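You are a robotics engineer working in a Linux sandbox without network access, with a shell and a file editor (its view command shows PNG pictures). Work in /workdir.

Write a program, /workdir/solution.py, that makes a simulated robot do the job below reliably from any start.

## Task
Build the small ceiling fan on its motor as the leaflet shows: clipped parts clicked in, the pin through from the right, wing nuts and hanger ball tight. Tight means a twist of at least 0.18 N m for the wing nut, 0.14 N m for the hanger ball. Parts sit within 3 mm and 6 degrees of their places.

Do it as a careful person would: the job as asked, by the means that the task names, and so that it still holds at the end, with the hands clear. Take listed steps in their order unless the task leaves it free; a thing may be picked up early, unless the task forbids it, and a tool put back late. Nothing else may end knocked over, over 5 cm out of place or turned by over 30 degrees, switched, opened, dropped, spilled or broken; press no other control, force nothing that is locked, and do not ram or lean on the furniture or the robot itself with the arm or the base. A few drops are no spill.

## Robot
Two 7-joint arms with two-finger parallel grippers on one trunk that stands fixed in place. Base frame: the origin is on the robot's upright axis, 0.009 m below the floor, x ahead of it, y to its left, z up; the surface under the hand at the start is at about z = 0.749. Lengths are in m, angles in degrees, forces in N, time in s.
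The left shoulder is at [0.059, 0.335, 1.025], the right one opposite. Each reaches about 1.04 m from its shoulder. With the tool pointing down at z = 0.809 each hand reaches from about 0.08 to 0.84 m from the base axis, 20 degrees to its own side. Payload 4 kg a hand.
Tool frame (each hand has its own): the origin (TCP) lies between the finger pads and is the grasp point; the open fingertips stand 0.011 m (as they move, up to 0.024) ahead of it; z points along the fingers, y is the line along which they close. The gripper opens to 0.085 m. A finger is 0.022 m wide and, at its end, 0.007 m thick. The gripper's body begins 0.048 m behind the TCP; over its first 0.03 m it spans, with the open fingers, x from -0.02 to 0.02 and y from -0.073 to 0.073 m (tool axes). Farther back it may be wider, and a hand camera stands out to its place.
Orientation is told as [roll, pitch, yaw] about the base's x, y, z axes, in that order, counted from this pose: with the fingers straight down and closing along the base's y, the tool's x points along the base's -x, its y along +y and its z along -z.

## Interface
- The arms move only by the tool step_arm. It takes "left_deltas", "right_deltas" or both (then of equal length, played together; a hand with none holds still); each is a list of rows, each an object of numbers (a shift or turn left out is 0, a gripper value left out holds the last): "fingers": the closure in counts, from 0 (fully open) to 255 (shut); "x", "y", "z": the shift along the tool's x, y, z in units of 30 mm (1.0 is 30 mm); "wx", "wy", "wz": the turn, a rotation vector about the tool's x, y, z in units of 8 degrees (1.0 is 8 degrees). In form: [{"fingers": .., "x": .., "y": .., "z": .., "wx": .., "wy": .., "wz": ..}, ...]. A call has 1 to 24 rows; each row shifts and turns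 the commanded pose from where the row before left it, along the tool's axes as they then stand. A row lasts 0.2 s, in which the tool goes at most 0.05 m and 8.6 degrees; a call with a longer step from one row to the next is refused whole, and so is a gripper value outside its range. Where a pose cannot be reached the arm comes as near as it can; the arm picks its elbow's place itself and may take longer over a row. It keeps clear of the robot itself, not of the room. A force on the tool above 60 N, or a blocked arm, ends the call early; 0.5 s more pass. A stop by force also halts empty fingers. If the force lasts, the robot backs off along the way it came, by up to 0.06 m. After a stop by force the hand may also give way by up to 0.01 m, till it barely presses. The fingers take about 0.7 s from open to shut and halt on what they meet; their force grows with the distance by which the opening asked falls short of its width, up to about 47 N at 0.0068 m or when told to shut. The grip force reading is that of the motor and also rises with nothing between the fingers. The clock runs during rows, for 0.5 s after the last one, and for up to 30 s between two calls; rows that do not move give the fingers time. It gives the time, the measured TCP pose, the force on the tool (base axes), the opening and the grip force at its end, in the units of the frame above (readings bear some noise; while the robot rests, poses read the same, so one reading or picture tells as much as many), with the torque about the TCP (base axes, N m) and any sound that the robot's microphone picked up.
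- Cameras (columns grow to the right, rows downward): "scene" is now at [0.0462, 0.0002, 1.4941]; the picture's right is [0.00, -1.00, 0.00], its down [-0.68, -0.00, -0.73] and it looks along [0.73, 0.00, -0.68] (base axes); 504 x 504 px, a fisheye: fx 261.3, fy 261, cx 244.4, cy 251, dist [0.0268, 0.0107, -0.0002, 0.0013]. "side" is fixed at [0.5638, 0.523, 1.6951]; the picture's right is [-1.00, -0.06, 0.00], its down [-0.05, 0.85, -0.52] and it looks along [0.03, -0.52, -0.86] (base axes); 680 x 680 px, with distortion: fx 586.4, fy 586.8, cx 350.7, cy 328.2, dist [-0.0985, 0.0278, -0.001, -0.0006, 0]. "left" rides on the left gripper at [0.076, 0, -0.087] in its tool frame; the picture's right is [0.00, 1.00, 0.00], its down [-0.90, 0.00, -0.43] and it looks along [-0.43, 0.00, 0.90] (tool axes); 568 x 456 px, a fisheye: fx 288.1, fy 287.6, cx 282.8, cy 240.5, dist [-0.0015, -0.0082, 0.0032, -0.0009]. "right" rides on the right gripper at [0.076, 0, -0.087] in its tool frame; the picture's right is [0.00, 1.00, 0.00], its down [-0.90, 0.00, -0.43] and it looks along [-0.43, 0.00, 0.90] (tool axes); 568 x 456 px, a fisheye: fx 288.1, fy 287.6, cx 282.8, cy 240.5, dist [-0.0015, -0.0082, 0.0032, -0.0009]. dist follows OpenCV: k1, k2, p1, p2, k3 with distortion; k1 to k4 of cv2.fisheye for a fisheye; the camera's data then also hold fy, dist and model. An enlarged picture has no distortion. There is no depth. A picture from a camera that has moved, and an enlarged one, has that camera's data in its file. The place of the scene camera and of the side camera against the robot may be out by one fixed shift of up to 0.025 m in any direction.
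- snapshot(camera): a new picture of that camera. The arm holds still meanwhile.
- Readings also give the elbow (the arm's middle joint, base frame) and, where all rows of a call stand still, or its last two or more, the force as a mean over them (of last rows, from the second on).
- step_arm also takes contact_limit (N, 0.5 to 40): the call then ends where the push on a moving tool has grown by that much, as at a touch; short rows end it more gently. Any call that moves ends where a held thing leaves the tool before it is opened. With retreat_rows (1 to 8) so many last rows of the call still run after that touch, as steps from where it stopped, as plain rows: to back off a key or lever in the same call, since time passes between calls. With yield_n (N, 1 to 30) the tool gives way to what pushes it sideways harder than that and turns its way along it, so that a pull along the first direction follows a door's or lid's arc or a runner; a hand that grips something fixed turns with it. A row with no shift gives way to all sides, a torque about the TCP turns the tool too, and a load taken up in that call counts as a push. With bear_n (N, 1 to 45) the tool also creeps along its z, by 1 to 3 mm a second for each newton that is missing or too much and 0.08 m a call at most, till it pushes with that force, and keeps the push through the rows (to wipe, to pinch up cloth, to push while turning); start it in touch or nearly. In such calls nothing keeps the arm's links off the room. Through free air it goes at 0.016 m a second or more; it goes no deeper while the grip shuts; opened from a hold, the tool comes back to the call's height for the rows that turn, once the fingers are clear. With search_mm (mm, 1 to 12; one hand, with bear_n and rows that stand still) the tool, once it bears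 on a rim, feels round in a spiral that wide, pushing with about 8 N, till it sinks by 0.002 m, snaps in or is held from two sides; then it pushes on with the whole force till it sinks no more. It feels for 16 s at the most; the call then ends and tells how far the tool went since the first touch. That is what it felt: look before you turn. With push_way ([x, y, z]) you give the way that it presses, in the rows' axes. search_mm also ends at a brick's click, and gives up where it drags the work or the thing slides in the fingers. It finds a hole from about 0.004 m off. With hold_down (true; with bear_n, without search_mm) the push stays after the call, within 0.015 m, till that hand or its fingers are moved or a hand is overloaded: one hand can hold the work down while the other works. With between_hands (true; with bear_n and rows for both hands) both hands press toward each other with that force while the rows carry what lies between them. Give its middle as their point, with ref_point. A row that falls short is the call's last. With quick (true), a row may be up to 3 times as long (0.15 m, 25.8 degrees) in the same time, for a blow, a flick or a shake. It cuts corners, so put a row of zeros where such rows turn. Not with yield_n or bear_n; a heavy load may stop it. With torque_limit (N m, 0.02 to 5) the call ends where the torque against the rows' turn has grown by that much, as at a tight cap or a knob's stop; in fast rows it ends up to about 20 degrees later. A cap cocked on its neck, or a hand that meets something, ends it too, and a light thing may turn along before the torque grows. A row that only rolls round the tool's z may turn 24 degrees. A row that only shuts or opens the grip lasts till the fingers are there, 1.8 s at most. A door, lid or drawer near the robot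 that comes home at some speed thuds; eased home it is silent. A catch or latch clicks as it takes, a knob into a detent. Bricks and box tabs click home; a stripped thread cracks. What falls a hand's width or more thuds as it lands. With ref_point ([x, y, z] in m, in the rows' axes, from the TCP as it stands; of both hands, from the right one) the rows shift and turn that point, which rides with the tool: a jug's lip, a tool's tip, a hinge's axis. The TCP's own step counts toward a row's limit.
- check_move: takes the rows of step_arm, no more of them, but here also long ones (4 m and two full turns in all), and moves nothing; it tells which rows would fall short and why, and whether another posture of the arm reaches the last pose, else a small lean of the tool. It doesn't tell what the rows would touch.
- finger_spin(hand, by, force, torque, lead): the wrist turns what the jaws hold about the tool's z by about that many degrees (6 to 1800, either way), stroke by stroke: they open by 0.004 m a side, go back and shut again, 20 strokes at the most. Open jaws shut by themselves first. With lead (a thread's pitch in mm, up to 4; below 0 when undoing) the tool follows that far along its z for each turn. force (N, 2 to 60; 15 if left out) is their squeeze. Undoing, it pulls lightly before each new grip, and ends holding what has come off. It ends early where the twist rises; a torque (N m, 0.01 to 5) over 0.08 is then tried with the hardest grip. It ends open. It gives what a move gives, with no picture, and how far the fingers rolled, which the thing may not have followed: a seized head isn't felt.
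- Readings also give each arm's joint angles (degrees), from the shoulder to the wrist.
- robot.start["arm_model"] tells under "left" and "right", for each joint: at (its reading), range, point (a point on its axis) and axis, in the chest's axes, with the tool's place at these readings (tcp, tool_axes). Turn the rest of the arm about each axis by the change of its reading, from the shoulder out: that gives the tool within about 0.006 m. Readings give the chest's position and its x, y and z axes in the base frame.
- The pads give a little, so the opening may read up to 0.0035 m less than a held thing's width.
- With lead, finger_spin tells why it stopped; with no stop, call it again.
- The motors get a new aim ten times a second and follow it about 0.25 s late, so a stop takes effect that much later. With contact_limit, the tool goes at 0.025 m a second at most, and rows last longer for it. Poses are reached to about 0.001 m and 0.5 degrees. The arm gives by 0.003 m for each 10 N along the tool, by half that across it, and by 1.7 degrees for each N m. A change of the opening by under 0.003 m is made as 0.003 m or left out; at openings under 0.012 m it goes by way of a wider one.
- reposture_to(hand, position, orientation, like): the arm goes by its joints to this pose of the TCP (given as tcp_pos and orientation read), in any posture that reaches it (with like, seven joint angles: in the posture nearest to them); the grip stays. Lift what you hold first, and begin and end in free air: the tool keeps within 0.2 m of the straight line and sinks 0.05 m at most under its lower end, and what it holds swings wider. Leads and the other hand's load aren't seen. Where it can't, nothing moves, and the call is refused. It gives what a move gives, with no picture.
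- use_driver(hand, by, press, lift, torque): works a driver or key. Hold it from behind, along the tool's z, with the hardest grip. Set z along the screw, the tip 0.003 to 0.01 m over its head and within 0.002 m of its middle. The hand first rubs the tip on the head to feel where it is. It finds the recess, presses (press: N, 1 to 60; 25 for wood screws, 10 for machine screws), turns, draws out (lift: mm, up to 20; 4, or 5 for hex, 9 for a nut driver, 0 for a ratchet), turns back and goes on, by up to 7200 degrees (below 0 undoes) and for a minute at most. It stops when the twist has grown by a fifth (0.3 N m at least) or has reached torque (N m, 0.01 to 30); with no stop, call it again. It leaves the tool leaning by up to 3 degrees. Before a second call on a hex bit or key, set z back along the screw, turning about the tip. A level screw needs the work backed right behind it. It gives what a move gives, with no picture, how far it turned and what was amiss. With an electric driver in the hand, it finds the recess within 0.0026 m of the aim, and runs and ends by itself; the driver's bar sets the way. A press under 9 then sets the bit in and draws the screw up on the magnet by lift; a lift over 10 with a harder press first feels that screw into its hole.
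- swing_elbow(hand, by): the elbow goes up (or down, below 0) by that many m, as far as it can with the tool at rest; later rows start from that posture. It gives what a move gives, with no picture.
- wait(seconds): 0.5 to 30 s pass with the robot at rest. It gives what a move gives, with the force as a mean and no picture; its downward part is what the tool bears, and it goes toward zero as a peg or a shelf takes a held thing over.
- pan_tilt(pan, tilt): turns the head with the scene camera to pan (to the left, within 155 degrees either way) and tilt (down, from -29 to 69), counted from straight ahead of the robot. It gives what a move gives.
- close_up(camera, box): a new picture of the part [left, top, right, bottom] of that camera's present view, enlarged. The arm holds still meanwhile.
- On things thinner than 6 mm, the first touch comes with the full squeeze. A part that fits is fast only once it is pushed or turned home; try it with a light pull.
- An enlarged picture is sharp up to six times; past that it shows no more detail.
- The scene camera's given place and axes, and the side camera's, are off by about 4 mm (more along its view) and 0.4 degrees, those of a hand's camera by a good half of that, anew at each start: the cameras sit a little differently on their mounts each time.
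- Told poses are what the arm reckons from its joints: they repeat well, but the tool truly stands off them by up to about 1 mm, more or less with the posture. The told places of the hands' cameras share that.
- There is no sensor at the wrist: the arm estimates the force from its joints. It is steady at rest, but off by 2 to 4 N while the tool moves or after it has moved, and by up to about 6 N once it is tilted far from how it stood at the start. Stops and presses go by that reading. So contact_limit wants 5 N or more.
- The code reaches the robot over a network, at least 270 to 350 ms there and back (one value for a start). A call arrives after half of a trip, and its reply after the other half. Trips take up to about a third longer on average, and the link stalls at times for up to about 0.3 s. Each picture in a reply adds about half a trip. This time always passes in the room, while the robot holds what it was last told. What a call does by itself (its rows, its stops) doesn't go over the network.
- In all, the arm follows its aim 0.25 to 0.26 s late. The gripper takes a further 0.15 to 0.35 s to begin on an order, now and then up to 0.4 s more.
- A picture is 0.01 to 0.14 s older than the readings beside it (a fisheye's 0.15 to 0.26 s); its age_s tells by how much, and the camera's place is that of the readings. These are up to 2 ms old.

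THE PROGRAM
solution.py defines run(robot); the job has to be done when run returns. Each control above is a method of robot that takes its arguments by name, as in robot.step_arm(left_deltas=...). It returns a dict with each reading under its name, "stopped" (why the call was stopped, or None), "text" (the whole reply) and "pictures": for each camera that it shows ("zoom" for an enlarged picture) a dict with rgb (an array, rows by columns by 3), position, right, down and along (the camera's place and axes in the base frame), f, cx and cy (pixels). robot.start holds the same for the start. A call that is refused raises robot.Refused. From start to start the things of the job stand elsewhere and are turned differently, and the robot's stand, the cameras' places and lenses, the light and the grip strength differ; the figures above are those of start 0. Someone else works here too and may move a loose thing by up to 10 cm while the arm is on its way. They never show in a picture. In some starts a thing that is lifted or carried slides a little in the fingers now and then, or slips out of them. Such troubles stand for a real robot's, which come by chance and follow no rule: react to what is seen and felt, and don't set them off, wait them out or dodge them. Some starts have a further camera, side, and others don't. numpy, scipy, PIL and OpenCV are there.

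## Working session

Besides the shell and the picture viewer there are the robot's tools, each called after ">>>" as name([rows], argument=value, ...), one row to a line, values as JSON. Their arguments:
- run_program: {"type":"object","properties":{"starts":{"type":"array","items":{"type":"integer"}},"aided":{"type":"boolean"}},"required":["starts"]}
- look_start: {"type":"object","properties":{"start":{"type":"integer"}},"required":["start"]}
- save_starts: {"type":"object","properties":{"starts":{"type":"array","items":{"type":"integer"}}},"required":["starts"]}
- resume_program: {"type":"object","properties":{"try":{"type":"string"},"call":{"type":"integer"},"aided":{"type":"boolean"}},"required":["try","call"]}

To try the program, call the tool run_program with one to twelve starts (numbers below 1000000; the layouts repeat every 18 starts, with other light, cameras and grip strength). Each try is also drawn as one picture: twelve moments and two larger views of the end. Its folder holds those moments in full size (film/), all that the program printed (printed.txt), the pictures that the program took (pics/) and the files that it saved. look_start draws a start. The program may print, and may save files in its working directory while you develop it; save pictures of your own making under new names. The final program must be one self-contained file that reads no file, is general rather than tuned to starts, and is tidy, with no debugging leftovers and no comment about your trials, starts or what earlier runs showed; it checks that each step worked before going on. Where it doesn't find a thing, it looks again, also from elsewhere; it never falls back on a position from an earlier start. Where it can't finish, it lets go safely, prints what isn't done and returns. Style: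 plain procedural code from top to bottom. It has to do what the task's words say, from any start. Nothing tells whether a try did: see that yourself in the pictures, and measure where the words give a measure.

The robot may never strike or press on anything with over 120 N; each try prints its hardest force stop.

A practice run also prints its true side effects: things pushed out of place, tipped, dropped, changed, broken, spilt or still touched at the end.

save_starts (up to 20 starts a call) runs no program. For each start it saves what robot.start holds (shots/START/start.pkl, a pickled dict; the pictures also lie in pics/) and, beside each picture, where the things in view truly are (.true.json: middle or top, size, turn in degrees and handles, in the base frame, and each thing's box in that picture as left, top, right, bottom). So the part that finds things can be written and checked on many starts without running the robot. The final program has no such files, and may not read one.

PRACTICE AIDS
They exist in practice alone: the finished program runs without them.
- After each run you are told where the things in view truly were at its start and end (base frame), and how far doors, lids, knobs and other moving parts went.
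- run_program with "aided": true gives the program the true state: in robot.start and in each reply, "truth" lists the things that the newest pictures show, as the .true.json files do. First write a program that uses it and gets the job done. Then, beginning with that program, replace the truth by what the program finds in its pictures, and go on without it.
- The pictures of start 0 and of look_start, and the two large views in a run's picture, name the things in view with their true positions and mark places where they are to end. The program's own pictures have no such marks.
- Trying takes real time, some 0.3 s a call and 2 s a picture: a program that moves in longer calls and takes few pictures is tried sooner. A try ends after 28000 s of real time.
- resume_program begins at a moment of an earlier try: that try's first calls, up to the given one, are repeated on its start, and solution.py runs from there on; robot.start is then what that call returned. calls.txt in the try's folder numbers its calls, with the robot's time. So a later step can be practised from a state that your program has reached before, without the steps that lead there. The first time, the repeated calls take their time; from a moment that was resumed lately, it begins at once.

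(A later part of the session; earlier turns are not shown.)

```bash
cd /workdir && cat dev/p4_fit.py dev/p5_see.py
```

```text
# ---------------------------------------------------------------- fitting models to pictures

def view_of(picture, correction=np.eye(4)):
    told = shift(*1000 * picture["position"])
    told[:3, :3] = Rotation.from_matrix(np.c_[picture["right"], picture["down"], picture["along"]]).as_matrix()
    return {"told": told, "pose": told @ correction, "f": picture["f"], "gripper": [],
            "centre": np.array([picture["cx"], picture["cy"]]) - 0.5,
            "rgb": cv2.GaussianBlur(picture["rgb"].astype(np.float32), (0, 0), 0.8)}


def project(view, points):
    local = moved(inverse(view["pose"]), points)
    return view["centre"] + view["f"] * local[..., :2] / np.maximum(local[..., 2:], 1.0)


def in_picture(view, pixels, border=4):
    return np.all((pixels > border) & (pixels < np.array(view["rgb"].shape[1::-1]) - 1 - border), -1)


def sample(image, pixels):
    pixels = pixels.astype(np.float32)
    return cv2.remap(image, pixels[..., 0], pixels[..., 1], cv2.INTER_LINEAR, borderMode=cv2.BORDER_REPLICATE)


def hidden(eye, points, faces):
    """Which points have one of the triangles between them and the eye."""
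    rays, faces = points - eye, faces - eye
    axis = unit(rays.sum(0))
    across = np.array([np.cross(axis, X + Y), np.cross(axis, X - Y)]).T
    seen, spots = (v @ across / np.maximum(v @ axis, 1)[..., None] for v in (rays, faces))
    faces = faces[np.all((spots.min(1) < seen.max(0, initial=-9)) & (spots.max(1) > seen.min(0, initial=9)), 1)]
    sides = np.cross(faces, np.roll(faces, -1, 1))
    depth = np.sum(sides[:, 0] * faces[:, 2], 1)
    sides, depth = sides[depth < -1e-6], depth[depth < -1e-6]
    a, b, c = (rays @ sides[:, i].T for i in range(3))
    return np.any((a <= 0) & (b <= 0) & (c <= 0) & (a + b + c < 1.0002 * depth), 1)


def seen_edges(model, pose, view, blockers=(), most=700):
    """The numbers of the model's edge points that show in the view, and which of them are outline."""
    back = inverse(pose)
    eye = moved(back, view["pose"][:3, 3])
    left, right = (np.sum(model[side] * (eye - model["points"]), 1) > 0 for side in ("left", "right"))
    shown = np.flatnonzero((left != right) | (model["crease"] & left))
    shown = shown[in_picture(view, project(view, moved(pose, model["points"][shown])))]
    shown = shown[::len(shown) // (2 * most) + 1]
    for faces in [model["faces"], *(moved(back, blocker) for blocker in (*view["gripper"], *blockers))]:
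        shown = shown[~hidden(eye, model["points"][shown], faces)]
    return shown, (left != right)[shown]


def find_edges(model, pose, view, reach, blockers):
    """Searches the picture across each seen edge point for steps in colour."""
    shown, outline = seen_edges(model, pose, view, blockers)
    if len(shown) < 8:
        return None
    points = moved(pose, model["points"][shown])
    scale = view["f"] / np.median(moved(inverse(view["pose"]), points)[:, 2])
    pixels = project(view, points)
    along = unit(project(view, points + 0.1 * model["ways"][shown] @ pose[:3, :3].T) - pixels)
    across = along[:, ::-1] * [1, -1]
    half = int(reach * scale) + 3
    lines = pixels[:, None] + across[:, None] * np.arange(-half - 2, half + 3)[:, None]
    colours = sum(sample(view["rgb"], lines + along[:, None] * side) for side in (-2, 0, 2)) / 3
    rise = colours[:, 2:] - colours[:, :-2]
    rise = np.linalg.norm(rise - 0.55 * rise.mean(2, keepdims=True), axis=2)
    before, peak, after = rise[:, :-2], rise[:, 1:-1], rise[:, 2:]
    places = np.arange(-half, half + 1) + 0.5 * (after - before) / np.maximum(2 * peak - before - after, 1e-3)
    strength = (peak >= before) * (peak > after) * peak ** 2 / (peak ** 2 + 60) * (peak / (peak + 15)) ** 0.5
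    return {"view": view, "points": model["points"][shown], "pixels": pixels, "across": across, "scale": scale,
            "places": places, "strength": strength, "outline": outline}


def edge_errors(edges, pose, spread):
    """For each edge point: the way (mm) to its likeliest step, its weight, and how a shift would move it."""
    view, points = edges["view"], moved(pose, edges["points"])
    offsets = np.sum((project(view, points) - edges["pixels"]) * edges["across"], 1)
    errors = (edges["places"] - offsets[:, None]) / edges["scale"]
    weights = edges["strength"] * np.exp(-0.5 * np.minimum((errors / max(spread, 1.2 / edges["scale"])) ** 2, 60))
    best = np.arange(len(points)), weights.argmax(1)
    local = moved(inverse(view["pose"]), points)
    slopes = np.c_[edges["across"], -np.sum(edges["across"] * local[:, :2], 1) / local[:, 2]]
    slopes = slopes * view["f"] / local[:, 2:] / edges["scale"] @ view["pose"][:3, :3].T
    return errors[best], weights[best], slopes, points


def fit(model, guess, views, slack, reach=3.0, axes=np.eye(4), blockers=()):
    """The pose near the guess at which the model's edges meet the pictures', and their support (0 to 1).

    Slack tells how far the guess may be off: three shifts and three turns along the given axes.
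    """
    axes = axes[:3, :3]
    stiffness = np.diag(1 / np.r_[slack[:3], np.radians(slack[3:])] ** 2)
    pose, change = guess.copy(), np.zeros(6)
    for spread in np.geomspace(reach / 1.5, 0.2, 4):
        found = [edges for view in views if (edges := find_edges(model, pose, view, 2.2 * spread, blockers))]
        if not found:
            return guess, 0.0
        for narrowing in (1, 1, 1, 0.8, 0.8, 0.65):
            errors, weights, slopes, points = map(np.concatenate, zip(*(
                edge_errors(edges, pose, spread * narrowing) for edges in found)))
            rates = np.c_[slopes @ axes, np.cross(points - pose[:3, 3], slopes) @ axes]
            weighted = rates.T * weights / (0.6 + 2 * spread) ** 2
            delta = np.linalg.solve(weighted @ rates + stiffness, weighted @ errors - stiffness @ change)
            change += delta
            pose[:3, :3] = turn(np.degrees(axes @ delta[3:]))[:3, :3] @ pose[:3, :3]
            pose[:3, 3] += axes @ delta[:3]
    outline = np.concatenate([edges["outline"] for edges in found])
    return pose, np.average(weights, weights=0.3 + outline)


def calibrate(views, motor):
    """The motor's pose and the camera's offset from its told place that suit all the views best."""
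    correction, motor = np.eye(4), motor.copy()
    slack = np.r_[3, 3, 5, np.radians([0.4] * 3), 50, 50, 50, np.radians([0.15, 0.15, 10]), [0.35] * 3 * len(views)]
    change = np.zeros(len(slack))
    for spread in np.geomspace(5, 0.22, 28):
        normal, pull, support = np.diag(slack ** -2), -change * slack ** -2, []
        for number, view in enumerate(views):
            own = slice(12 + 3 * number, 15 + 3 * number)
            view["pose"], pose = view["told"] @ correction, shift(*change[own]) @ motor
            edges = find_edges(MOTOR, pose, view, 2.2 * spread, ())
            if edges is None:
                return motor, correction, 0.0
            errors, weights, slopes, points = edge_errors(edges, pose, spread)
            axes, rates = view["pose"][:3, :3], np.zeros((len(errors), len(slack)))
            rates[:, :6] = -np.c_[slopes @ axes, np.cross(points - view["pose"][:3, 3], slopes) @ axes]
            rates[:, 6:12] = np.c_[slopes, np.cross(points - pose[:3, 3], slopes)]
            rates[:, own] = slopes
            weighted = rates.T * weights / (0.6 + 2 * spread) ** 2
            normal, pull = normal + weighted @ rates, pull + weighted @ errors
            support.append(weights.mean())
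        delta = np.linalg.solve(normal, pull)
        change += delta
        correction = correction @ shift(*delta[:3]) @ turn(np.degrees(delta[3:6]))
        motor[:3, :3] = turn(np.degrees(delta[9:12]))[:3, :3] @ motor[:3, :3]
        motor[:3, 3] += delta[6:9]
    return motor, correction, min(support)


# ---------------------------------------------------------------- finding things in pictures

LOOKS_LIKE = {"wood": [], "blue": [], "orange": ["blue", "wood"], "brass": ["wood", "orange"],
              "black": ["blue", "steel"], "steel": ["blue", "black", "wood", "orange", "brass"]}


def colour_masks(view):
    """Masks of the parts' colours, judged against the bench's green as this camera first saw it."""
    tones = np.log(view["rgb"] + 8)
    if view["camera"] not in STATE["greens"]:
        greens = tones[(tones[..., 1] - tones[..., 0] > 0.02) & (tones[..., 1] - tones[..., 2] > -0.12)]
        STATE["greens"][view["camera"]] = np.median(greens[greens[:, 1] >= np.median(greens[:, 1])], 0)
    red, light, blue = np.moveaxis(tones - STATE["greens"][view["camera"]], -1, 0)
    red, blue = red - light, blue - light
    masks = {"blue": blue > 0.2 + 0.2 * red, "orange": (red > 0.62) & (red - 0.5 * blue + 0.4 * light > 0.85),
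             "brass": (blue < -0.25) & (red < 0.15 - 0.7 * blue) & (red < 0.66)}
    masks["wood"] = (red - blue > 0.33) & ~masks["orange"] & ~masks["brass"]
    plain = ~np.any(list(masks.values()), 0)
    masks["black"] = plain & (light < np.minimum(-1.2 + 4 * red, -0.4))
    masks["steel"] = plain & ((red + blue > 0.2) | (light > 0.4) | (light < -1.0))
    masks["white"] = (red > 0.12) & (light > -0.1)
    return masks


def paint(corners, size):
    """A mask of the triangles, whose corners are given in pixels."""
    mask = np.zeros(size, np.uint8)
    for face in np.round(np.clip(corners, -2000, 2000) * 16).astype(np.int32):
        cv2.fillConvexPoly(mask, face, 1, shift=4)
    return mask


def silhouette(view, solids, margin=0):
    faces = np.concatenate([np.zeros((0, 3, 3)), *solids])
    faces = faces[moved(inverse(view["pose"]), faces)[..., 2].min(1) > 10]
    mask = paint(project(view, faces), view["rgb"].shape[:2])
    return cv2.dilate(mask, np.ones((2 * margin + 1,) * 2, np.uint8)) > 0


def cast(view, points, height):
    """Where the rays from the camera through the points meet the level plane at this height."""
    eye = view["pose"][:3, 3]
    return eye + (points - eye) * (height - eye[2]) / np.minimum(points[..., 2:] - eye[2], -1e-6)


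def seen_at(view, pixels, height):
    rays = (np.asarray(pixels, float) - view["centre"]) / view["f"]
    return cast(view, moved(view["pose"], np.concatenate([rays, np.ones_like(rays[..., :1])], -1)), height)


def match(view, evidence, model, poses, middle, radius, cell):
    """Slides the model's silhouette, in each pose, over the evidence (1 for the thing, -1 against, 0 unknown).

    The poses stand at the middle; this gives each one's best place within the radius and its score (up to 1).
    """
    shadows = [(cast(view, moved(pose, model["faces"]), middle[2]) - middle)[..., 1::-1] / cell for pose in poses]
    size, slide = min(int(np.abs(shadows).max()) + 5, 150), int(radius / cell) + 1
    ticks = np.arange(-size - slide, size + slide + 1) * cell
    pixels = project(view, middle + np.stack([*np.meshgrid(ticks, ticks, indexing="ij"), 0 * np.diag(ticks)], -1))
    flat = sample(evidence.astype(np.float32), pixels) * in_picture(view, pixels, 0)
    found = []
    for pose, shadow in zip(poses, shadows):
        inside = paint(shadow + size, (2 * size + 1,) * 2).astype(np.float32)
        around = cv2.dilate(inside, np.ones((7, 7), np.uint8)) - inside
        scores = cv2.matchTemplate(flat, 0.65 * inside / inside.sum() - 0.35 * around / around.sum(), cv2.TM_CCORR)
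        _, score, _, (column, row) = cv2.minMaxLoc(scores)
        found.append((shift((row - slide) * cell, (column - slide) * cell) @ pose, score))
    return found


def match_motor(view, height):
    """The likeliest pose of the motor with its top at this height, and its score."""
    masks = colour_masks(view)
    middle = seen_at(view, np.array(view["rgb"].shape[1::-1]) / 2, height)
    poses = [shift(*middle) @ turn(Z * yaw) for yaw in range(0, 90, 3)]
    pose, score = max(match(view, 2.0 * masks["blue"] - 1, MOTOR, poses, middle, 320, 2), key=second)
    warmth, clip = view["rgb"][..., 0] - view["rgb"][..., 2], level(oblong(15, 29, 6, 6) - [26, 0], 4)
    poses = [pose @ turn(Z * 90 * quarter) for quarter in range(4)]
    return max(poses, key=lambda pose: sample(warmth, project(view, moved(pose, clip))[None]).mean()), score


def middle_of(name, pose):
    return moved(pose, PARTS[name]["middle"])


def cloud_of(name, pose):
    return moved(pose, PARTS[name]["model"]["cloud"])


def solid_of(thing):
    return moved(thing["pose"], PARTS[thing["name"]]["model"]["faces"])


def fixed_solids():
    return [moved(STATE["motor"], MOTOR["faces"]), moved(STATE["bench"], JIG["faces"])]


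def evidence_for(name, view, others, keen=False):
    """1 where the view has the part's colour, -1 where not, 0 where a known thing accounts for what shows.

    Shade and glare can give paint and wood that colour; a keen search counts it in front of them all the same.
    """
    colour, (motor, jig) = PARTS[name]["colour"], fixed_solids()
    alike = {colour, *LOOKS_LIKE[colour]} - ({"blue", "wood"} - {colour} if keen else set())
    layers = [(jig, "steel"), (motor, "blue")]
    for thing in sorted(others, key=lambda thing: thing["pose"][2, 3]):
        layers.append((solid_of(thing), PARTS[thing["name"]]["colour"]))
        if thing["name"] == "yoke cover" and "black" in alike:
            layers.append((moved(thing["pose"], lathe([(12, 40), (12, 55)])), "black"))
    layers.append((motor[MOTOR["faces"][..., 2].max(1) > 1], colour))
    accounted, screened = np.zeros((2, *view["rgb"].shape[:2]))
    for solid, hue in layers:
        patch = silhouette(view, [solid], 3 * (hue in alike))
        accounted[patch], screened[patch] = hue in alike, 0.5
    beyond = [moved(STATE["leaflet"] @ shift(-6), LEAFLET["faces"] * 1.03),
              *(moved(STATE["bench"], box(-400, -236, y, y + 100, -1, 0)) for y in range(-800, 800, 100))]
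    evidence = np.where(colour_masks(view)[colour], 1 - accounted, screened - 1)
    return evidence * ~silhouette(view, view["gripper"] + beyond, 4)


def agreement(name, pose, view, evidence):
    inside = silhouette(view, [moved(pose, PARTS[name]["model"]["faces"])])
    shown = in_picture(view, project(view, moved(pose, PARTS[name]["model"]["points"]))).mean()
    return evidence[inside].mean() * shown if inside.any() else 0.0


def recognise(name, views, evidence, pixel, radius, floor, hunches=()):
    """The part's likeliest pose near the pixel of the first view, resting at about this height, and its merit."""
    kind, view, guesses = PARTS[name], views[0], []
    for rest in kind["rests"]:
        middle = seen_at(view, pixel, floor + middle_of(name, rest)[2])
        poses = [shift(*middle[:2], floor) @ turn(Z * yaw) @ rest for yaw in range(0, 360, 10)]
        found = match(view, evidence, kind["model"], poses, middle, radius, kind["radius"] / 36)
        scores = np.array([score for _, score in found])
        peaks = np.flatnonzero((scores == ndimage.maximum_filter(scores, 7, mode="wrap")) & (scores > 0.15))
        guesses += [found[i][0] for i in peaks[np.argsort(-scores[peaks])[:3]]]
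    best = (None, -1.0)
    for guess in [*hunches, *guesses]:
        pose, support = fit(kind["model"], guess, views, [4, 4, 3, 4, 4, 8], len(views) + 0.5 + kind["radius"] / 25,
                            blockers=fixed_solids() if hunches else ())
        best = max(best, (pose, support + 0.5 * agreement(name, pose, view, evidence)), key=second)
    return best


def blob_poses(name, views, evidences, middle, count=150):
    """Poses near the middle, turned any way, whose silhouettes best cover the evidence in all the views."""
    kind, random = PARTS[name], STATE["random"]
    points, cells = random.choice(kind["model"]["cloud"], 500) - kind["middle"], int(16 + 320 / kind["radius"])
    maps = [cv2.resize(evidence, (cells, cells), interpolation=cv2.INTER_AREA) for evidence in evidences]
    turns, places = Rotation.from_quat(random.normal(size=(count, 4))).as_matrix(), np.tile(middle, (count, 1))
    best = np.full(count, -np.inf)
    for stride in np.geomspace(8, 0.5, 120):
        new_turns = Rotation.from_rotvec(random.normal(0, stride / 12, (count, 3))).as_matrix() @ turns
        new_places, scores = places + random.normal(0, stride, (count, 3)), 0
        clouds = points @ new_turns.swapaxes(1, 2) + new_places[:, None]
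        for view, evidence in zip(views, maps):
            columns, rows = (project(view, clouds) * cells / len(view["rgb"])).astype(int).clip(0, cells - 1).T
            covers = np.zeros((count, cells, cells))
            covers[np.arange(count), rows, columns] = 1
            scores += np.sum(covers * evidence, (1, 2))
        gain = scores > best
        turns[gain], places[gain], best[gain] = new_turns[gain], new_places[gain], scores[gain]
    poses = np.tile(np.eye(4), (count, 1, 1))
    poses[:, :3, :3], poses[:, :3, 3] = turns, places
    return poses[np.argsort(-best)[:40]] @ shift(*-kind["middle"])


def recognise_tumbled(name, views, others, middle):
    """The likeliest pose of a part that may lie any way near the middle, and its support."""
    evidences, random, found = [evidence_for(name, view, others, True) for view in views], STATE["random"], []
    guesses = blob_poses(name, views, evidences, middle)
    blockers = fixed_solids() + [solid_of(thing) for thing in others if thing["fitted"]]
    for _ in range(4):
        for guess in guesses:
            pose, support = fit(PARTS[name]["model"], guess, views, [8, 8, 8, 20, 20, 20], 4, blockers=blockers)
            share = np.mean([agreement(name, pose, *pair) for pair in zip(views, evidences)])
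            framed = all(in_picture(view, project(view, middle_of(name, pose))) for view in views)
            sunk = cloud_of(name, pose)[:, 2].min() < STATE["bench"][2, 3] - 3
            found.append((pose, support * (framed and not sunk) + min(share - 0.15, 0)))
        guesses = [shift(*random.normal(0, 1.5, 3)) @ about(middle_of(name, pose), random.normal(0, 10, 3)) @ pose
                   for pose, _ in 2 * sorted(found, key=second)[-15:]]
    return max(found, key=second)


def spot_stood_rod(view, others):
    pose, support = fit(PARTS["downrod"]["model"], STATE["bench"] @ ROD_STAND, [view], [1, 1, 0.3, 1.5, 1.5, 0.1],
                        blockers=fixed_solids())
    share = agreement("downrod", pose, view, evidence_for("downrod", view, others))
    return [(pose, 2.0 + support)] if support > 0.3 and share > 0.15 else []


def spot(name, view, others, keen):
    """All that looks like this part in the view, on the bench or up on the fan, as poses with their merits."""
    kind, evidence, found = PARTS[name], evidence_for(name, view, others, keen), []
    fan = np.concatenate(fixed_solids()[:1] + [solid_of(thing) for thing in others if thing["fitted"]])
    floors, eye = (STATE["bench"][2, 3] + kind["perch"], STATE["motor"][2, 3] + 3), view["pose"][:3, 3]
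    scale = view["f"] / (eye[2] - floors[0])
    density = cv2.GaussianBlur((evidence > 0).astype(np.float32), (0, 0), kind["radius"] * scale / 5)
    for _ in range(8):
        _, peak, _, pixel = cv2.minMaxLoc(density)
        if peak < 0.2:
            break
        floor = floors[int(hidden(eye, seen_at(view, [pixel], floors[1] - 15), fan)[0])]
        pose, merit = recognise(name, [view], evidence, pixel, kind["radius"], floor)
        cv2.circle(density, pixel, int(0.6 * kind["radius"] * scale), 0, -1)
        if merit > (0.35 if keen else 0.5):
            found.append((pose, merit))
            solid = [moved(pose, kind["model"]["faces"])]
            density[silhouette(view, solid, int(kind["radius"] * scale / 5))] = 0
            evidence[silhouette(view, solid, 1)] = 0
    return found + (spot_stood_rod(view, others) if name == "downrod" else [])


def match_leaflet(view):
    """The pose of the leaflet's board, from the head's picture in which the motor was found."""
    motor, _ = match_motor(view, STATE["motor"][2, 3])
    view = view | {"pose": shift(*STATE["motor"][:3, 3] - motor[:3, 3]) @ view["pose"]}
    evidence = 2.0 * ndimage.binary_fill_holes(colour_masks(view)["white"]) - 1
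    poses = [STATE["bench"] @ shift(250) @ turn(Z * yaw) for yaw in range(-30, 31, 3)]
    pose, _ = max(match(view, evidence, LEAFLET, poses, poses[0][:3, 3], 300, 6), key=second)
    return fit(LEAFLET, pose, [view], [15, 15, 0.01, 0.01, 0.01, 4], 15)[0]


def overlap(a, b):
    """Whether two things are so near that they must be one and the same."""
    reach = max(np.sort(np.ptp(PARTS[thing["name"]]["model"]["points"], axis=0))[1] for thing in (a, b))
    return np.linalg.norm(middle_of(a["name"], a["pose"])[:2] - middle_of(b["name"], b["pose"])[:2]) < 0.5 * reach + 4


def take_stock(views, refuted, keen):
    """The things in the views that are neither known nor refuted. Look-alikes compete for each place."""
    things = list(STATE["things"])
    for names in (["blade"], ["yoke cover", "canopy"], ["clamp", "downrod"], ["hanger ball", "capacitor"],
                  ["terminal block"], ["pin"], ["wing nut"]):
        seen = [{"name": name, "pose": pose, "merit": merit} for name in names if missing(name, things)
                for view in views for pose, merit in spot(name, view, things, keen)]
        for thing in sorted(seen, key=lambda thing: -thing["merit"]):
            rivals = [rival for rival in things if rival["name"] in names]
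            rivals += [rival for rival in refuted if rival["name"] == thing["name"]]
            if missing(thing["name"], things) and not any(overlap(thing, rival) for rival in rivals):
                things.append(thing | dict.fromkeys(("sure", "handled", "fast", "fitted"), False))
    return things[len(STATE["things"]):]


def missing(name, things):
    return PARTS[name]["count"] - sum(thing["name"] == name for thing in things)
```

```bash
cd /workdir && cat dev/p6_move.py
```

```text
# ---------------------------------------------------------------- moving clear of things

def all_but(thing):
    return [rival for rival in STATE["things"] if rival is not thing]


def obstacles(things):
    fixed = [moved(STATE[key], model["cloud"]) for key, model in (("motor", MOTOR), ("bench", JIG), ("leaflet", LEAFLET))]
    return np.concatenate(fixed + [cloud_of(thing["name"], thing["pose"]) for thing in things])


def height_map(points, spread):
    """A function that tells how high the points rise within the spread of any places."""
    def cells(places):
        return tuple(np.moveaxis(np.clip(places[..., :2] / 5 + 300, 0, 599).astype(int), -1, 0))

    heights = np.full((600, 600), STATE["bench"][2, 3], np.float32)
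    np.maximum.at(heights, cells(points), points[:, 2].astype(np.float32))
    heights = cv2.dilate(heights, cv2.getStructuringElement(cv2.MORPH_ELLIPSE, (2 * int(spread / 5) + 1,) * 2))
    return lambda places: heights[cells(places)]


def room(points, pose, width, most=10.0):
    """How near the gripper comes to any of the points, up to the given distance."""
    local, boxes = moved(inverse(pose), points), gripper_boxes(width)
    local[:, 1] = abs(local[:, 1])
    lows, highs = boxes[:, 0::2], boxes[:, 1::2]
    local = local[np.all((local > lows.min(0) - most) & (local < highs.max(0) + most), 1)][:, None]
    return np.sqrt(np.sum((local - np.clip(local, lows, highs)) ** 2, 2).min(initial=most ** 2))


def swing_over(hand, goal, width):
    """Swings the arm round its shoulder, over all that stands in the way; gives the pose above the goal.

    A part is carried gently, and no higher than it has to go.
    """
    load, pace, slope = STATE["load"], 45, 0
    body = np.concatenate([gripper_points(opening(hand), 5), gripper_points(width, 5)])
    if load and load["hand"] == hand:
        held, pace, slope = cloud_of(load["thing"]["name"], inverse(load["pose"]))[::11], 28, 0.6
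        body = np.concatenate([body, *(moved(turn(Y * droop), held) for droop in (-18, 0, 18))])
    twist = read(hand, "joint angles")[6] * (1 if hand == "right" else -1)
    start, end = to_polar(hand, tool(hand), twist), to_polar(hand, goal, posture(hand, goal)[3])
    course = np.linspace(start, end, 80)
    if "bench" in STATE:
        points = np.array([moved(from_polar(hand, values), body) for values in course])
        heights = height_map(obstacles(all_but(load and load["thing"])), 20)(points)
        lifts = (np.maximum(heights, STATE["bench"][2, 3] + 40) + 20 - points[..., 2]).max(1)
        dips = slope * np.linalg.norm(points[:, None, 0, :2] - points[:, 0, :2], axis=2)
        course[:, 2] = np.maximum(course[:, 2], ((course[:, 2] + lifts) * (lifts > 0) - dips).max(1))
    poses = [from_polar(hand, values) for values in course]
    path = line(tool(hand), poses[0], pace)
    for pose, following in zip(poses, poses[1:]):
        if len(line(path[-1], following, pace)) > 1:
            path += line(path[-1], pose, pace)
    sweep(hand, path + poses[-1:])
    note("   joints", hand, read(hand, "joint angles").round(), np.round(posture(hand, poses[-1])[:4]), "minbend %.0f" % posture(hand, np.array(poses))[2].min())
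    return poses[-1]


def travel(hand, goal, then=(), width=None):
    """Takes the hand to the goal and on along further poses; the fingers take their opening before it comes down.

    An arm that has twisted itself up on the way is first straightened out in free air.
    """
    width = opening(hand) if width is None else width
    above = swing_over(hand, goal, width)
    joints = read(hand, "joint angles")
    if joints[5] < 0 or abs(joints[2]) > 75 or gap(tool(hand), above)[1] > 5:
        note("UNTANGLE")
        free_air = standby(hand, 0)
        swing_over(hand, free_air, width)
        reposture(hand, free_air)
        above = swing_over(hand, goal, width)
    if gap(tool(hand), above)[0] > 30 or gap(tool(hand), above)[1] > 10:
        raise Failed("the arm fell short")
    if abs(width - opening(hand)) > 1.5 and not STATE["load"]:
        fingers(hand, width)
    sweep(hand, [within_reach(hand, pose) for pose in (above, goal, *then)])


def standby(hand, aside):
    """A pose high above the bench, so many degrees out to the hand's own side."""
    facing = heading(STATE["bench"][:3, 0]) if "bench" in STATE else 0
    return from_polar(hand, [facing + (aside if hand == "left" else -aside), 440, 1040, 0, 0, 0])


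def park(hand):
    if gap(tool(hand), standby(hand, 70))[0] > 70:
        travel(hand, standby(hand, 70))


# ---------------------------------------------------------------- looking

MOUNT = shift(76, 0, -87) @ turn(Y * -25.36) @ turn(Z * 90)


def zoom(hand, point, half):
    """An enlarged picture from the hand's camera that shows so many mm to either side of the point."""
    call("wait", seconds=0.5)
    lens = STATE["start"]["pictures"][hand]
    local = moved(inverse(tool(hand) @ MOUNT @ STATE["correction"][hand]), point)
    middle = [lens["cx"], lens["cy"]] + lens["f"] * np.radians(between(local, Z)) * unit(local[:2])
    radius = np.clip(lens["f"] * np.arctan(half / np.linalg.norm(local)), 44, 160)
    middle = np.clip(middle, radius, np.array(lens["rgb"].shape[1::-1]) - 1 - radius)
    reply = call("close_up", camera=hand, box=[int(v) for v in (*middle - radius, *middle + radius)])
    view = view_of(reply["pictures"]["zoom"], STATE["correction"][hand])
    return view | {"camera": hand, "gripper": [moved(tool(hand), gripper_solid(opening(hand)))]}


OUTLOOKS = np.array([(slant, side, aside) for slant in span(55, 5) for side in span(120, 15) for aside in (0, 10, 20)])
STANCES = np.array([turn(Z * side) @ turn(Y * (slant + aside)) @ turn(Z * 90) @ DOWN for slant, side, aside in OUTLOOKS])
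SIGHTLINES = np.array([(turn(Z * side) @ turn(Y * slant))[:3, 2] for slant, side, _ in OUTLOOKS])


def sightline(slant, bearing):
    """The direction from a thing to a camera, with the bearing counted in the bench's frame."""
    return (STATE["bench"] @ turn(Z * bearing) @ turn(Y * slant))[:3, 2]


def viewpoint(hand, point, distance, direction=Z):
    """An easy, safe pose from which the camera sees the point from about this direction, and its cost."""
    outward = turn(Z * heading(point - shoulder(hand)))
    poses = STANCES.copy()
    poses[:, :3, 3] = SIGHTLINES * distance
    poses = shift(*point) @ outward @ poses @ inverse(MOUNT)
    costs = (strain(hand, poses) + (between(moved(outward, SIGHTLINES), direction) / 15) ** 2
             + np.sum((OUTLOOKS[:, 1:] / [110, 30]) ** 2, 1))
    points = obstacles(STATE["things"])[::3]
    for index in np.argsort(costs)[:np.isfinite(costs).sum()]:
        pose = poses[index]
        if moved(pose, gripper_points(85))[:, 2].min() > STATE["bench"][2, 3] + 40 and room(points, pose, 85, 26) > 25:
            return pose, costs[index]
    return None, np.inf


def look(hand, point, distance, half, direction=Z):
    pose, _ = viewpoint(hand, point, distance, direction)
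    if pose is None:
        raise Failed("there is no place to look from")
    park(other(hand))
    travel(hand, pose, width=85)
    return zoom(hand, point, half)


def look_twice(thing):
    """Two close views of the thing, from directions well apart in which little hides it."""
    name, radius, middle = thing["name"], PARTS[thing["name"]]["radius"], middle_of(thing["name"], thing["pose"])
    hand, points, options = nearer_hand(middle), cloud_of(name, thing["pose"])[::20] + 2 * Z, []
    blockers = np.concatenate(fixed_solids() + [solid_of(rival) for rival in all_but(thing)])
    for way in [sightline(slant, bearing) for slant in (15, 30, 45) for bearing in range(0, 360, 45)]:
        pose, cost = viewpoint(hand, middle, 230 + radius, way)
        if cost < 50:
            eye = (pose @ MOUNT)[:3, 3]
            cost += between(way, Z) / 30 + 15 * hidden(eye, points, blockers).mean()
            options.append((way, cost + STATE["random"].uniform(0, STATE["failures"]), eye - middle))
    if not options:
        raise Failed(f"the {name} cannot be looked at")
    first = min(options, key=second)
    last = min(options, key=lambda option: option[1] + (min(between(option[2], first[2]) - 40, 0) / 8) ** 2)
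    return [look(hand, middle, 230 + radius, 20 + radius, option[0]) for option in (first, last)]


def nearer_hand(point):
    """The hand that looks at this point more easily, with a liking for the one that is already out."""
    return min(STATE["hands"], key=lambda hand: np.linalg.norm(point - shoulder(hand))
               + 0.4 * np.linalg.norm(point - tool(hand)[:3, 3]))


def set_motor(pose):
    STATE["motor"] = shift(*pose[:3, 3]) @ turn(Z * heading(pose[:3, 0]))
    STATE["bench"] = STATE["motor"] @ shift(0, 0, -MOTOR_HEIGHT)


def find_motor():
    """Looks round with the head till it sees the motor."""
    for pan, tilt in ((0, 48), (-40, 48), (40, 48), (-20, 40), (20, 40), (-75, 48), (75, 48), (0, 56)):
        call("pan_tilt", pan=pan, tilt=tilt)
        picture = call("close_up", camera="scene", box=[134, 141, 354, 361])["pictures"]["zoom"]
        view = view_of(picture) | {"camera": ("scene", pan, tilt)}
        motor, score = match_motor(view, 795)
        if score > 0.45:
            set_motor(motor)
            STATE["leaflet"] = match_leaflet(view)
            return view
    raise Failed("the motor is nowhere in sight")


def measure_motor(hand):
    """Looks at the motor from four sides, which also tells how the hand's camera truly sits."""
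    views = [look(hand, STATE["motor"][:3, 3], 290, 160)]
    heights = STATE["motor"][2, 3] + np.array(span(30))
    motor, _ = max((match_motor(views[0], height) for height in heights), key=second)
    motor, _ = fit(MOTOR, motor, views, [9, 9, 20, 0.3, 0.3, 5], 4)
    views += [look(hand, motor[:3, 3], 290, 115, sightline(*way)) for way in ((40, 95), (30, 180), (40, -95))]
    motor, correction, support = calibrate(views, motor)
    if support < 0.25:
        raise Failed("the motor could not be measured")
    STATE["correction"][hand] = correction
    return motor


def refit(thing, views, slack=(4, 4, 6, 6, 6, 6), reach=4.0):
    """Fits the thing anew to those of the views that show it, and gives the support."""
    name, middle = thing["name"], middle_of(thing["name"], thing["pose"])
    views = sorted((view for view in views if in_picture(view, project(view, middle))),
                   key=lambda view: np.linalg.norm(view["pose"][:3, 3] - middle))[:4] or views[:1]
    blockers = fixed_solids() + [solid_of(rival) for rival in all_but(thing)]
    thing["pose"], support = fit(PARTS[name]["model"], thing["pose"], views, slack, reach, blockers=blockers)
    return support


def settled(name, pose):
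    """The pose, laid exactly into the rest that it is close to.

    A lying nut is levelled at its lower wing. The downrod stands only in slots, which run along the bench's x.
    """
    kind, middle, floor, dip = PARTS[name], middle_of(name, pose), STATE["bench"][2, 3], 0
    if name == "pin":
        back = Z if abs(pose[2, 0]) < 0.9 else -STATE["bench"][:3, 0]
        pose = pose @ turn(X * -heading(back @ pose[:3, [2, 1]]))
    if name == "downrod" and pose[2, 2] > 0.97:
        pose = pose @ turn(Z * (heading(STATE["bench"][:3, 0]) - heading(pose[:3, 0])))
    if name in ON_ROD and abs(pose[2, 2]) < 0.9:
        pose = pose @ turn(Z * heading(-pose[2]))
    if name == "wing nut" and abs(pose[2, 2]) < 0.7:
        pose, dip = pose @ turn(Z * heading(-pose[2])), min(18 * abs(pose[2, 1]), 4.8)
    for rest in kind["rests"] if name not in ("blade", "downrod") else ():
        up = pose[:3, :3] @ rest[2, :3]
        for perch in (0, kind["perch"]):
            rise = floor + perch + middle_of(name, rest)[2] - middle[2]
            if between(up, Z) < {"pin": 3, "wing nut": 13}.get(name, 8) and -4 < -rise < 2:
                return shift(0, 0, rise - dip * (abs(rest[2, 2]) < 0.1)) @ about(middle, swing(up, Z)) @ pose
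    return afloat(name, shift(0, 0, -dip) @ pose)


def afloat(name, pose):
    """The pose, raised where the part would reach into the bench."""
    return shift(0, 0, max(STATE["bench"][2, 3] - cloud_of(name, pose)[:, 2].min(), 0)) @ pose


def turned_over(thing):
    return thing["pose"] @ about(PARTS[thing["name"]]["middle"], X * 180)


def mix_ups(name, pose):
    """The pose and those that are easily taken for it."""
    if name == "wing nut" and pose[2, 2] > 0.9:
        return [pose @ spin for spin in ROUND[:12]]
    if name == "downrod" and pose[2, 2] < 0.9:
        return [pose @ about(72 * Z, X * flip) @ shift(0, 0, slide) @ spin
                for flip in (0, 180) for slide in span(18, 6) for spin in ROUND[:12:2]]
    return [pose]


def inspect(thing):
    """Measures a thing from two sides; it is struck off where it is not there."""
    name = thing["name"]
    thing["pose"] = expected = afloat(name, thing["pose"])
    middle, views, on_seat = middle_of(name, expected), look_twice(thing), np.isfinite(nearest_seat(thing)[1])
    evidence = evidence_for(name, views[0], all_but(thing)) * (not on_seat)
    thing["pose"], merit = recognise(name, views, evidence, project(views[0], middle), 12,
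                                     cloud_of(name, expected)[:, 2].min(), mix_ups(name, expected))
    support = refit(thing, views, reach=2)
    if name == "wing nut" and merit > 0.3:
        support += 0.06  # its polished faces mirror the bench, so its edges are faint
    if support < 0.36 and not thing["fast"]:
        pose, rival = recognise_tumbled(name, views, all_but(thing), middle)
        note("TUMBLED" if rival > support + 0.05 else "tumble", support, rival, gap(pose, thing["pose"]))
        if rival > support + 0.05:
            thing["pose"], support = pose, rival
    if name in ("blade", "clamp") and thing["pose"][2, 2] < 0:
        thing["pose"] = turned_over(thing)
    note("inspect", name, on_seat, merit, support, middle_of(name, thing["pose"]) - middle, "low", cloud_of(name, thing["pose"])[:, 2].min() - STATE["bench"][2, 3], "tilt", between(thing["pose"][:3, 2], Z))
    keep("insa", views[0], [thing]), keep("insb", views[1], [thing])
    if support < 0.25 and not thing["fast"]:
        STATE.update(things=all_but(thing), surveyed=False)
        raise Failed(f"the {name} is not where it was")
    thing["sure"] = np.linalg.norm(middle_of(name, thing["pose"]) - middle) < 15
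    if thing["sure"] and name in ("capacitor", "terminal block") and not (on_seat and nearest_seat(thing)[1] < np.inf):
        find_top(thing, views[0]["camera"])


def find_top(thing, hand):
    """Turns a block's pose so that its z points out of the face with the screws or the print."""
    name, marks = thing["name"], []
    poses = [thing["pose"], turned_over(thing)]
    for pose in poses:
        top, normal = pose @ shift(*2 * PARTS[name]["middle"]), pose[:3, 2]
        if normal[2] < -0.5:
            marks.append(0.0)
            continue
        view = look(hand, top[:3, 3], 230, 30, unit(normal + 1.1 * Z))
        grid = np.dstack([*np.meshgrid(np.linspace(-3.5, 3.5, 20), np.linspace(-11, 11, 60)), np.zeros((60, 20))])
        tones = np.log(sample(view["rgb"], project(view, moved(top, grid))) + 8)[..., 2]
        mark = np.mean(np.std(tones - ndimage.gaussian_filter1d(tones, 8, axis=0), axis=0))
        facing = normal @ unit(view["pose"][:3, 3] - top[:3, 3])
        note("top", name, mark, facing)
        marks.append(np.log(mark / 0.08) * np.clip(facing - 0.1, 0, 0.4))
    thing["pose"] = poses[int(np.argmax(marks))]


def confirmed(thing, views):
    """Measures a thing that was spotted in the views. A doubtful one has to stand up to a close look."""
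    refit(thing, views)
    try:
        if thing["merit"] < 0.82:
            inspect(thing)
    except Failed:
        note("REFUTED", thing["name"])
        STATE["things"] = all_but(thing)
        return False
    return True


def survey():
    """Finds all loose things anew, looking from other sides too while any is missing."""
    for number, slant in enumerate((25 * (STATE["failures"] > 3), 25, 40)):
        direction = sightline(slant, STATE["random"].uniform(90, 270))
        middle = STATE["bench"] @ shift(*STATE["random"].uniform([10, -30], [50, 30]))
        places = [moved(middle, [x * (-1) ** row, 400 - 225 * row, 0]) for row in range(5) for x in (-150, 0, 150)]
        views, refuted = [look(nearer_hand(place), place, 420, 190, direction) for place in places], []
        if not number:
            STATE["leaflet"], _ = fit(LEAFLET, STATE["leaflet"] @ shift(-5), views, [15, 15, 0.01, 0.01, 0.01, 3], 20)
            STATE["things"] = [thing for thing in STATE["things"] if thing["fitted"] or nearest_seat(thing)[1] < np.inf]
        for keen in (False, True, True, True):
            found = take_stock(views, refuted, keen)
            STATE["things"] += found
            if found: note("stock", number, keen, [(thing["name"], round(thing["merit"], 2)) for thing in found if keen or thing["merit"] < 0.85], "MISSING", [name for name in PARTS if missing(name, STATE["things"])])
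            refuted += [lead for lead, thing in zip(map(dict, found), found) if not confirmed(thing, views)]
        if not any(missing(name, STATE["things"]) for name in PARTS):
            break
    STATE["surveyed"] = True
```

```bash
cd /workdir && cat dev/p7_plan.py
```

```text
# ---------------------------------------------------------------- the parts' seats

ROUND = [turn(Z * angle) for angle in range(0, 360, 15)]

# In the leaflet's order: the part's place (on the motor, or on each of its arms), the turns that make no
# difference, how far before that place the part begins to go on, and how far before it the hand lets go.
SEATS = {
    "terminal block": (shift(-26), ROUND[::12], 6, 2),
    "capacitor": (shift(26), ROUND[::12], 6, 2),
    "blade": (shift(), ROUND[:1], 21, 0),
    "clamp": (shift(0, 0, 4.9), ROUND[::12], 16, 0),
    "wing nut": (shift(0, 0, 10.9), ROUND, 10, 5.2),
    "downrod": (shift(), ROUND[::12], 32, 0),
    "pin": (shift(0, -8.55, 18.8) @ turn(Z * 90), [turn(X * angle) for angle in span(30)], 30, 7),
    "yoke cover": (shift(), ROUND, 126, 0),
    "canopy": (shift(0, 0, 55.5), ROUND, 71, 0),
    "hanger ball": (shift(0, 0, 110.8), ROUND, 14.5, 5.5),
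}
ON_ROD = ("yoke cover", "canopy", "hanger ball")


def fitted_things():
    return [thing for thing in STATE["things"] if thing["fitted"]]


def taken_seats(name):
    return [thing["pose"] for thing in fitted_things() if thing["name"] == name]


def free_seats(name):
    (seat, turns), taken = SEATS[name][:2], taken_seats(name)
    seats = [STATE["motor"] @ base @ seat for base in (ARMS if PARTS[name]["count"] == 4 else [np.eye(4)])]
    return [seat @ twist for seat in seats if all(gap(seat, pose)[0] > 30 for pose in taken) for twist in turns]


def way_out(name):
    """The direction from which the part comes to its seat."""
    return -STATE["motor"][:3, 1] if name == "pin" else Z


def nearest_seat(thing):
    """The seat, and how far the thing has yet to go in to it: infinitely far unless it is in line."""
    pose, way = settled(thing["name"], thing["pose"]), way_out(thing["name"])
    seat = min(free_seats(thing["name"]), key=lambda seat: sum(gap(seat, pose)))
    offset = (pose - seat)[:3, 3]
    in_line = np.linalg.norm(np.cross(offset, way)) < 3 and offset @ way > -3 and gap(seat, pose)[1] < 12
    return seat, offset @ way if in_line else np.inf


def blade_points(seats):
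    return np.concatenate([np.zeros((0, 3)), *(cloud_of("blade", seat) for seat in seats)])


def covered(thing, seats, margin=20):
    """Whether blades on these seats would stand over the thing."""
    points = cloud_of(thing["name"], thing["pose"])
    return np.any(height_map(blade_points(seats), margin)(points) > points[:, 2] + 15)


# ---------------------------------------------------------------- choosing grips

def resting_places(thing, rests, count):
    """Poses in which the thing could be put down on the open bench, clear of the fan's blades."""
    name, floor, random = thing["name"], STATE["bench"][2, 3], STATE["random"]
    points = obstacles(all_but(thing))
    fan = blade_points(STATE["motor"] @ ARMS)
    heights = height_map(points, 8) if name == "blade" else height_map(np.concatenate([points, fan]), 35)
    places, outline = [], PARTS[name]["model"]["cloud"][::9]
    for _ in range(30 * count):
        local = (shift(random.uniform(-180, 230), random.uniform(-520, 520)) @ turn(Z * random.uniform(0, 360))
                 @ rests[random.integers(len(rests))])
        if moved(local, outline)[:, 0].min() > -222 and heights(moved(STATE["bench"] @ local, outline)).max() < floor + 1:
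            places.append(STATE["bench"] @ local)
            if len(places) == count:
                break
    return places


def makeshift_grips(name, pose):
    """Grips from all sides on a small part just as it lies. The more askew they meet it, the more they cost."""
    holds = []
    for spin in np.arange(0, 180, 15) + heading(pose[:3, np.abs(pose[2, :3]).argmin()]):
        frame = inverse(pose) @ shift(*middle_of(name, pose)) @ turn(Z * spin)
        points = cloud_of(name, inverse(frame))
        patches = [points[side * points[:, 1] > (side * points[:, 1]).max() - 0.7] for side in (1, -1)]
        a, b = (np.r_[patch[:, :2].mean(0), np.percentile(patch[:, 2], 70)] for patch in patches)
        anchor, skew = frame @ shift(*(a + b)[:2] / 2, min(a[2], b[2])), np.hypot(*(a - b)[::2])
        holds += grips(anchor, round(np.ptp(points[:, 1])), span(65, 13), (3.5,), cost=1 + skew / 3, seats=False)
    return holds


def lift_off_bench(poses, width):
    """How much these tool poses must be raised for the gripper to clear the bench."""
    boxes, up = gripper_boxes(width), poses[..., 2, :3].copy()
    up[..., 1] = -abs(up[..., 1])
    lowest = (np.maximum(up, 0) @ boxes[:, 0::2].T + np.minimum(up, 0) @ boxes[:, 1::2].T).min(-1)
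    return np.maximum(STATE["bench"][2, 3] - 0.3 - lowest - poses[..., 2, 3], 0)


def over_bench(pose, width):
    return shift(0, 0, lift_off_bench(pose, width)) @ pose


def best_access(points, pose, width, ways):
    """The cost, the direction of approach and the opening with which the gripper best gets to the pose."""
    best, points = (np.inf, None, None), points[np.linalg.norm(points - moved(pose, -70 * Z), axis=1) < 190]
    for spare in (14, 7):
        jaw = min(width + spare, 85)
        for way in ways:
            free = spare / 2
            for back, up in ((0, 0), (10, 0), (25, 0), (45, 0), (70, 0), (55, 20), (55, 45)):
                free = room(points, shift(*way * back + Z * up) @ pose, jaw, free) if free > 0.3 else 0
            if free > 3:
                return 0, way, jaw
            if free > 0.3 and 3 / free - 1 < best[0]:
                best = (3 / free - 1, way, jaw)
    return best


def grip_costs(name, places, final, holds):
    """For each place (rows) and each hand and grip (columns): the costs of taking the part and of leaving it."""
    poses = places[:, None] @ holds["pose"]
    lifts, leans = np.zeros(poses.shape[:2]), between(poses[..., :3, 2], -Z)
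    for width in np.unique(holds["width"]):
        lifts[:, holds["width"] == width] = lift_off_bench(poses[:, holds["width"] == width], width)
    possible = (leans < 68) & (lifts < 3)
    slants = between((poses[final] @ MOUNT)[..., :3, 3] - places[final, None, :3, 3], way_out(name))
    take, put, doubts = [], [], np.zeros(lifts.shape)
    for grasp in STATE["tried"]:
        doubts[0] += 5 * (np.linalg.norm((poses[0] - grasp) / [0.4, 0.4, 0.4, 40], axis=(1, 2)) < 1)
    for hand in STATE["hands"]:
        costs = np.full(lifts.shape, np.inf)
        costs[possible] = strain(hand, poses[possible]) + (leans[possible] / 50) ** 2
        take.append(costs + holds["cost"] + doubts + np.where(lifts < 1.5, 2 * lifts, np.inf))
        costs += 0.4 * lifts + np.linalg.norm(places[:, None, :3, 3] - places[0, :3, 3], axis=2) / 600
        costs += (abs(between(places[:, :3, 2], Z) - 20) < 5)[:, None]
        costs[~holds["seats"] & (final[:, None] | (abs(poses[..., 2, 1]) > 0.15))] = np.inf
        costs[final] += (slants / 45) ** 2 + strain(hand, shift(*way_out(name) * SEATS[name][2]) @ poses[final])
        put.append(costs)
    return np.hstack(take), np.hstack(put)


def cheapest_route(take, put, final, direct):
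    """The cost and the legs (from, column, to) of the cheapest way from place 0 to a final place."""
    onward = np.where(final, 0, np.inf)
    for _ in range(3):
        onward = np.where(final, 0, (take + (put + onward[:, None]).min(0)).min(1) + 3)
        onward[0] = np.inf
    legs, costs, place = [], [], 0
    while not final[place]:
        totals = take[place] + put + np.where(final & (not direct and not legs), np.inf, onward)[:, None]
        target, column = np.unravel_index(totals.argmin(), totals.shape)
        if np.isinf(totals.min()):
            return np.inf, []
        legs.append((place, column, target))
        costs.append(totals.min())
        place = target
    return costs[0], legs


def plan_over(thing, seats, stopovers, choice, direct):
    """The first move of the cheapest way to a seat with these grips; at stopovers the grip or hand is changed."""
    name, around, access = thing["name"], obstacles(all_but(thing)), {}
    holds = {key: np.array([hold[key] for hold in choice]) for key in choice[0]}
    ends = [shift(*way_out(name) * SEATS[name][3]) @ seat for seat in seats]
    places = np.array([settled(name, thing["pose"]), *ends, *stopovers])
    final = np.repeat([False, True, False], [1, len(seats), len(stopovers)])
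    take, put = grip_costs(name, places, final, holds)
    for _ in range(1500):
        cost, legs = cheapest_route(take, put, final, direct)
        if not legs:
            break
        stops = [(place, column % len(choice)) for start, column, end in legs for place in (start, end)]
        if all(stop in access for stop in stops):
            _, column, end = legs[0]
            return choice[column % len(choice)] | {
                "thing": thing, "hand": STATE["hands"][column // len(choice)], "cost": cost, "final": final[end],
                "take": access[stops[0]], "put": access[stops[1]], "place": [None, *seats, *stopovers][end]}
        for place, hold in set(stops) - set(access):
            pose = over_bench(places[place] @ holds["pose"][hold], holds["width"][hold])
            ways = [way_out(name)] if final[place] else [Z, -pose[:3, 2]]
            ways += [] if place else [unit(-pose[:3, 2] * [1, 1, 0.3])]
            points = np.concatenate([around, cloud_of(name, places[place])])
            toll, *access[place, hold] = best_access(points, pose, holds["width"][hold], ways)
            take[place, hold::len(choice)] += toll
            put[place, hold::len(choice)] += toll
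    return {"cost": np.inf}


def plan(thing, direct=True):
    """The next move for the thing: straight to its seat if that is easy, else by way of the open bench."""
    name, kind, pose = thing["name"], PARTS[thing["name"]], settled(thing["name"], thing["pose"])
    seats, rests = free_seats(name), kind["layings"]
    if name == "blade":
        if covered(thing, taken_seats(name), 5):
            return {"cost": np.inf}
        loose = [rival for rival in all_but(thing) if not rival["fitted"]]
        seats = [seat for seat in seats if not any(covered(rival, [seat]) for rival in loose)] or seats
    move = plan_over(thing, seats, [], kind["grips"], direct)
    if move["cost"] > 11:
        move = plan_over(thing, seats, resting_places(thing, rests, 300), kind["grips"], direct)
    if move["cost"] > 20 and kind["radius"] < 30:
        as_it_lies = shift(*-pose[:2, 3], -cloud_of(name, pose)[:, 2].min()) @ pose
        rival = plan_over(thing, seats, resting_places(thing, [*rests, as_it_lies], 400),
                          kind["grips"] + makeshift_grips(name, pose), direct)
        move = min(move, rival, key=lambda move: move["cost"])
    note("plan", name, {key: move.get(key) for key in ("hand", "cost", "final", "seats", "width", "take", "put")})
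    return move


def easiest(courses, costs, width, things):
    """The hand and the course of tool poses that suit best, among those that leave the gripper room."""
    costs = np.array([strain(hand, courses).mean(1) + costs + gap(tool(hand), courses[0, 0])[0] / 1000
                      for hand in STATE["hands"]])
    costs += STATE["random"].uniform(0, 0.5 * STATE["failures"], costs.shape)
    points = obstacles(things)
    points = points[np.linalg.norm(points - courses[..., :3, 3].mean((0, 1)), axis=1) < 250]
    for index in np.argsort(costs, None)[:np.isfinite(costs).sum()]:
        course = courses[index % len(courses)]
        if all(room(points, pose, width, 3) > 2 for pose in course):
            return STATE["hands"][index // len(courses)], course
    raise Failed("no hand gets there")


def touches(face, leans, rolls=(0,)):
    """Tool poses in which the shut fingertips touch a face (a pose with z out of its middle), flat or by an edge."""
    tips = [turn(Y * lean) @ DOWN @ shift(aside, 0, -fingertip(0)) @ turn(Z * roll) for lean in leans for roll in rolls
            for aside in ([(6.8 if roll else 10.5) * np.sign(lean)] if lean else [0, 3, -3])]
    return np.concatenate([face @ spin @ tips for spin in ROUND])


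def trail(name, pose, point, pull):
    """The poses that a part goes through while this point of it is drawn across the bench."""
    poses, count = [], int(np.linalg.norm(pull) / 5)
    for share in np.arange(count) / count:
        lever = (point + pull * share - middle_of(name, pose)) * [1, 1, 0]
        spin = np.cross(lever, pull / count) / (lever @ lever + (0.42 * PARTS[name]["radius"]) ** 2)
        pose = shift(*pull / count) @ about(point + pull * share, np.degrees(spin)) @ pose
        poses.append(pose)
    return poses


def pull_on(name, pose, hooked):
    """A random pull on the part, by its top or hooked behind it: where to touch, the pull and the part's poses."""
    random, cloud, floor = STATE["random"], cloud_of(name, pose), STATE["bench"][2, 3]
    facing = turn(Z * random.uniform(0, 360))
    way = facing[:3, 0]
    pull = way * random.uniform(25, 70 + PARTS[name]["radius"])
    if hooked:
        middle = middle_of(name, pose)
        spot = middle + way * (np.min((cloud - middle) @ way) - random.uniform(3, 16))
        return shift(*spot[:2], floor + 4.5) @ facing, pull, trail(name, pose, middle, pull)
    for spot in random.choice(cloud, (99, 2)).mean(1):
        nearby = cloud[np.linalg.norm((cloud - spot)[:, :2], axis=1) < 5]
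        if len(nearby) >= 20:
            break
    return shift(*spot[:2], nearby[:, 2].max(initial=floor)) @ facing, pull, trail(name, pose, spot, pull)


def plan_drag(thing):
    """A hand and a course on which its shut fingertips draw the thing to where it is easier to take.

    The hand turns as the thing would by itself, so it does not matter how well the fingertips cling to it.
    """
    name, start, floor, options = thing["name"], thing["pose"], STATE["bench"][2, 3], []
    pose, points, small = settled(name, start), obstacles(all_but(thing)), PARTS[name]["radius"] < 30
    cloud, around, tall = cloud_of(name, pose), KDTree(points), KDTree(points[points[:, 2] > floor + 25, :2])
    for hooked in STATE["random"].random(800) < 0.6 * small:
        face, pull, poses = pull_on(name, pose, hooked)
        outlines = [cloud_of(name, later)[::5] for later in poses]
        if (moved(inverse(STATE["bench"]), middle_of(name, poses[-1]))[0] < -200
                or any(around.query(outline + 4 * Z, distance_upper_bound=2)[0].min() < 2 for outline in outlines[1:])):
            continue
        motions = np.array(poses[::-4][::-1]) @ inverse(pose)
        courses = np.array([[shift(0, 0, 40) @ tip @ shift(0, 0, -50), tip @ shift(0, 0, -50), tip @ shift(0, 0, -14),
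                             tip, *motions @ tip]
                            for tip in STATE["random"].choice(touches(face, span(60), (0, 90)), 80)
                            if not hooked or (3 < room(cloud, tip, 0) < 9 and min(abs(face[:3, 0] @ tip[:3, :2])) < 0.3)])
        if not len(courses):
            continue
        try:
            hand, course = easiest(courses, between(courses[:, 0, :3, 2], -Z) / 30, 0, all_but(thing))
        except Failed:
            continue
        clearance = min(tall.query(outlines[-1][:, :2])[0].min(), 60)
        options.append(((hand, course, poses[-1]), np.linalg.norm(pull) / 30 - clearance / 6 - 8 * hooked))
        if len(options) == 50:
            break
    if not options:
        raise Failed(f"the {name} can be neither taken nor drawn out")
    rated = []
    for option, cost in sorted(options, key=second)[:8 if small else 50]:
        thing["pose"] = option[2]
        rated.append((option, cost + min(plan(thing)["cost"], 60)))
    thing["pose"] = start
    note("drag options", len(options), sorted(round(cost) for _, cost in rated))
    return min(rated, key=second)[0]
```

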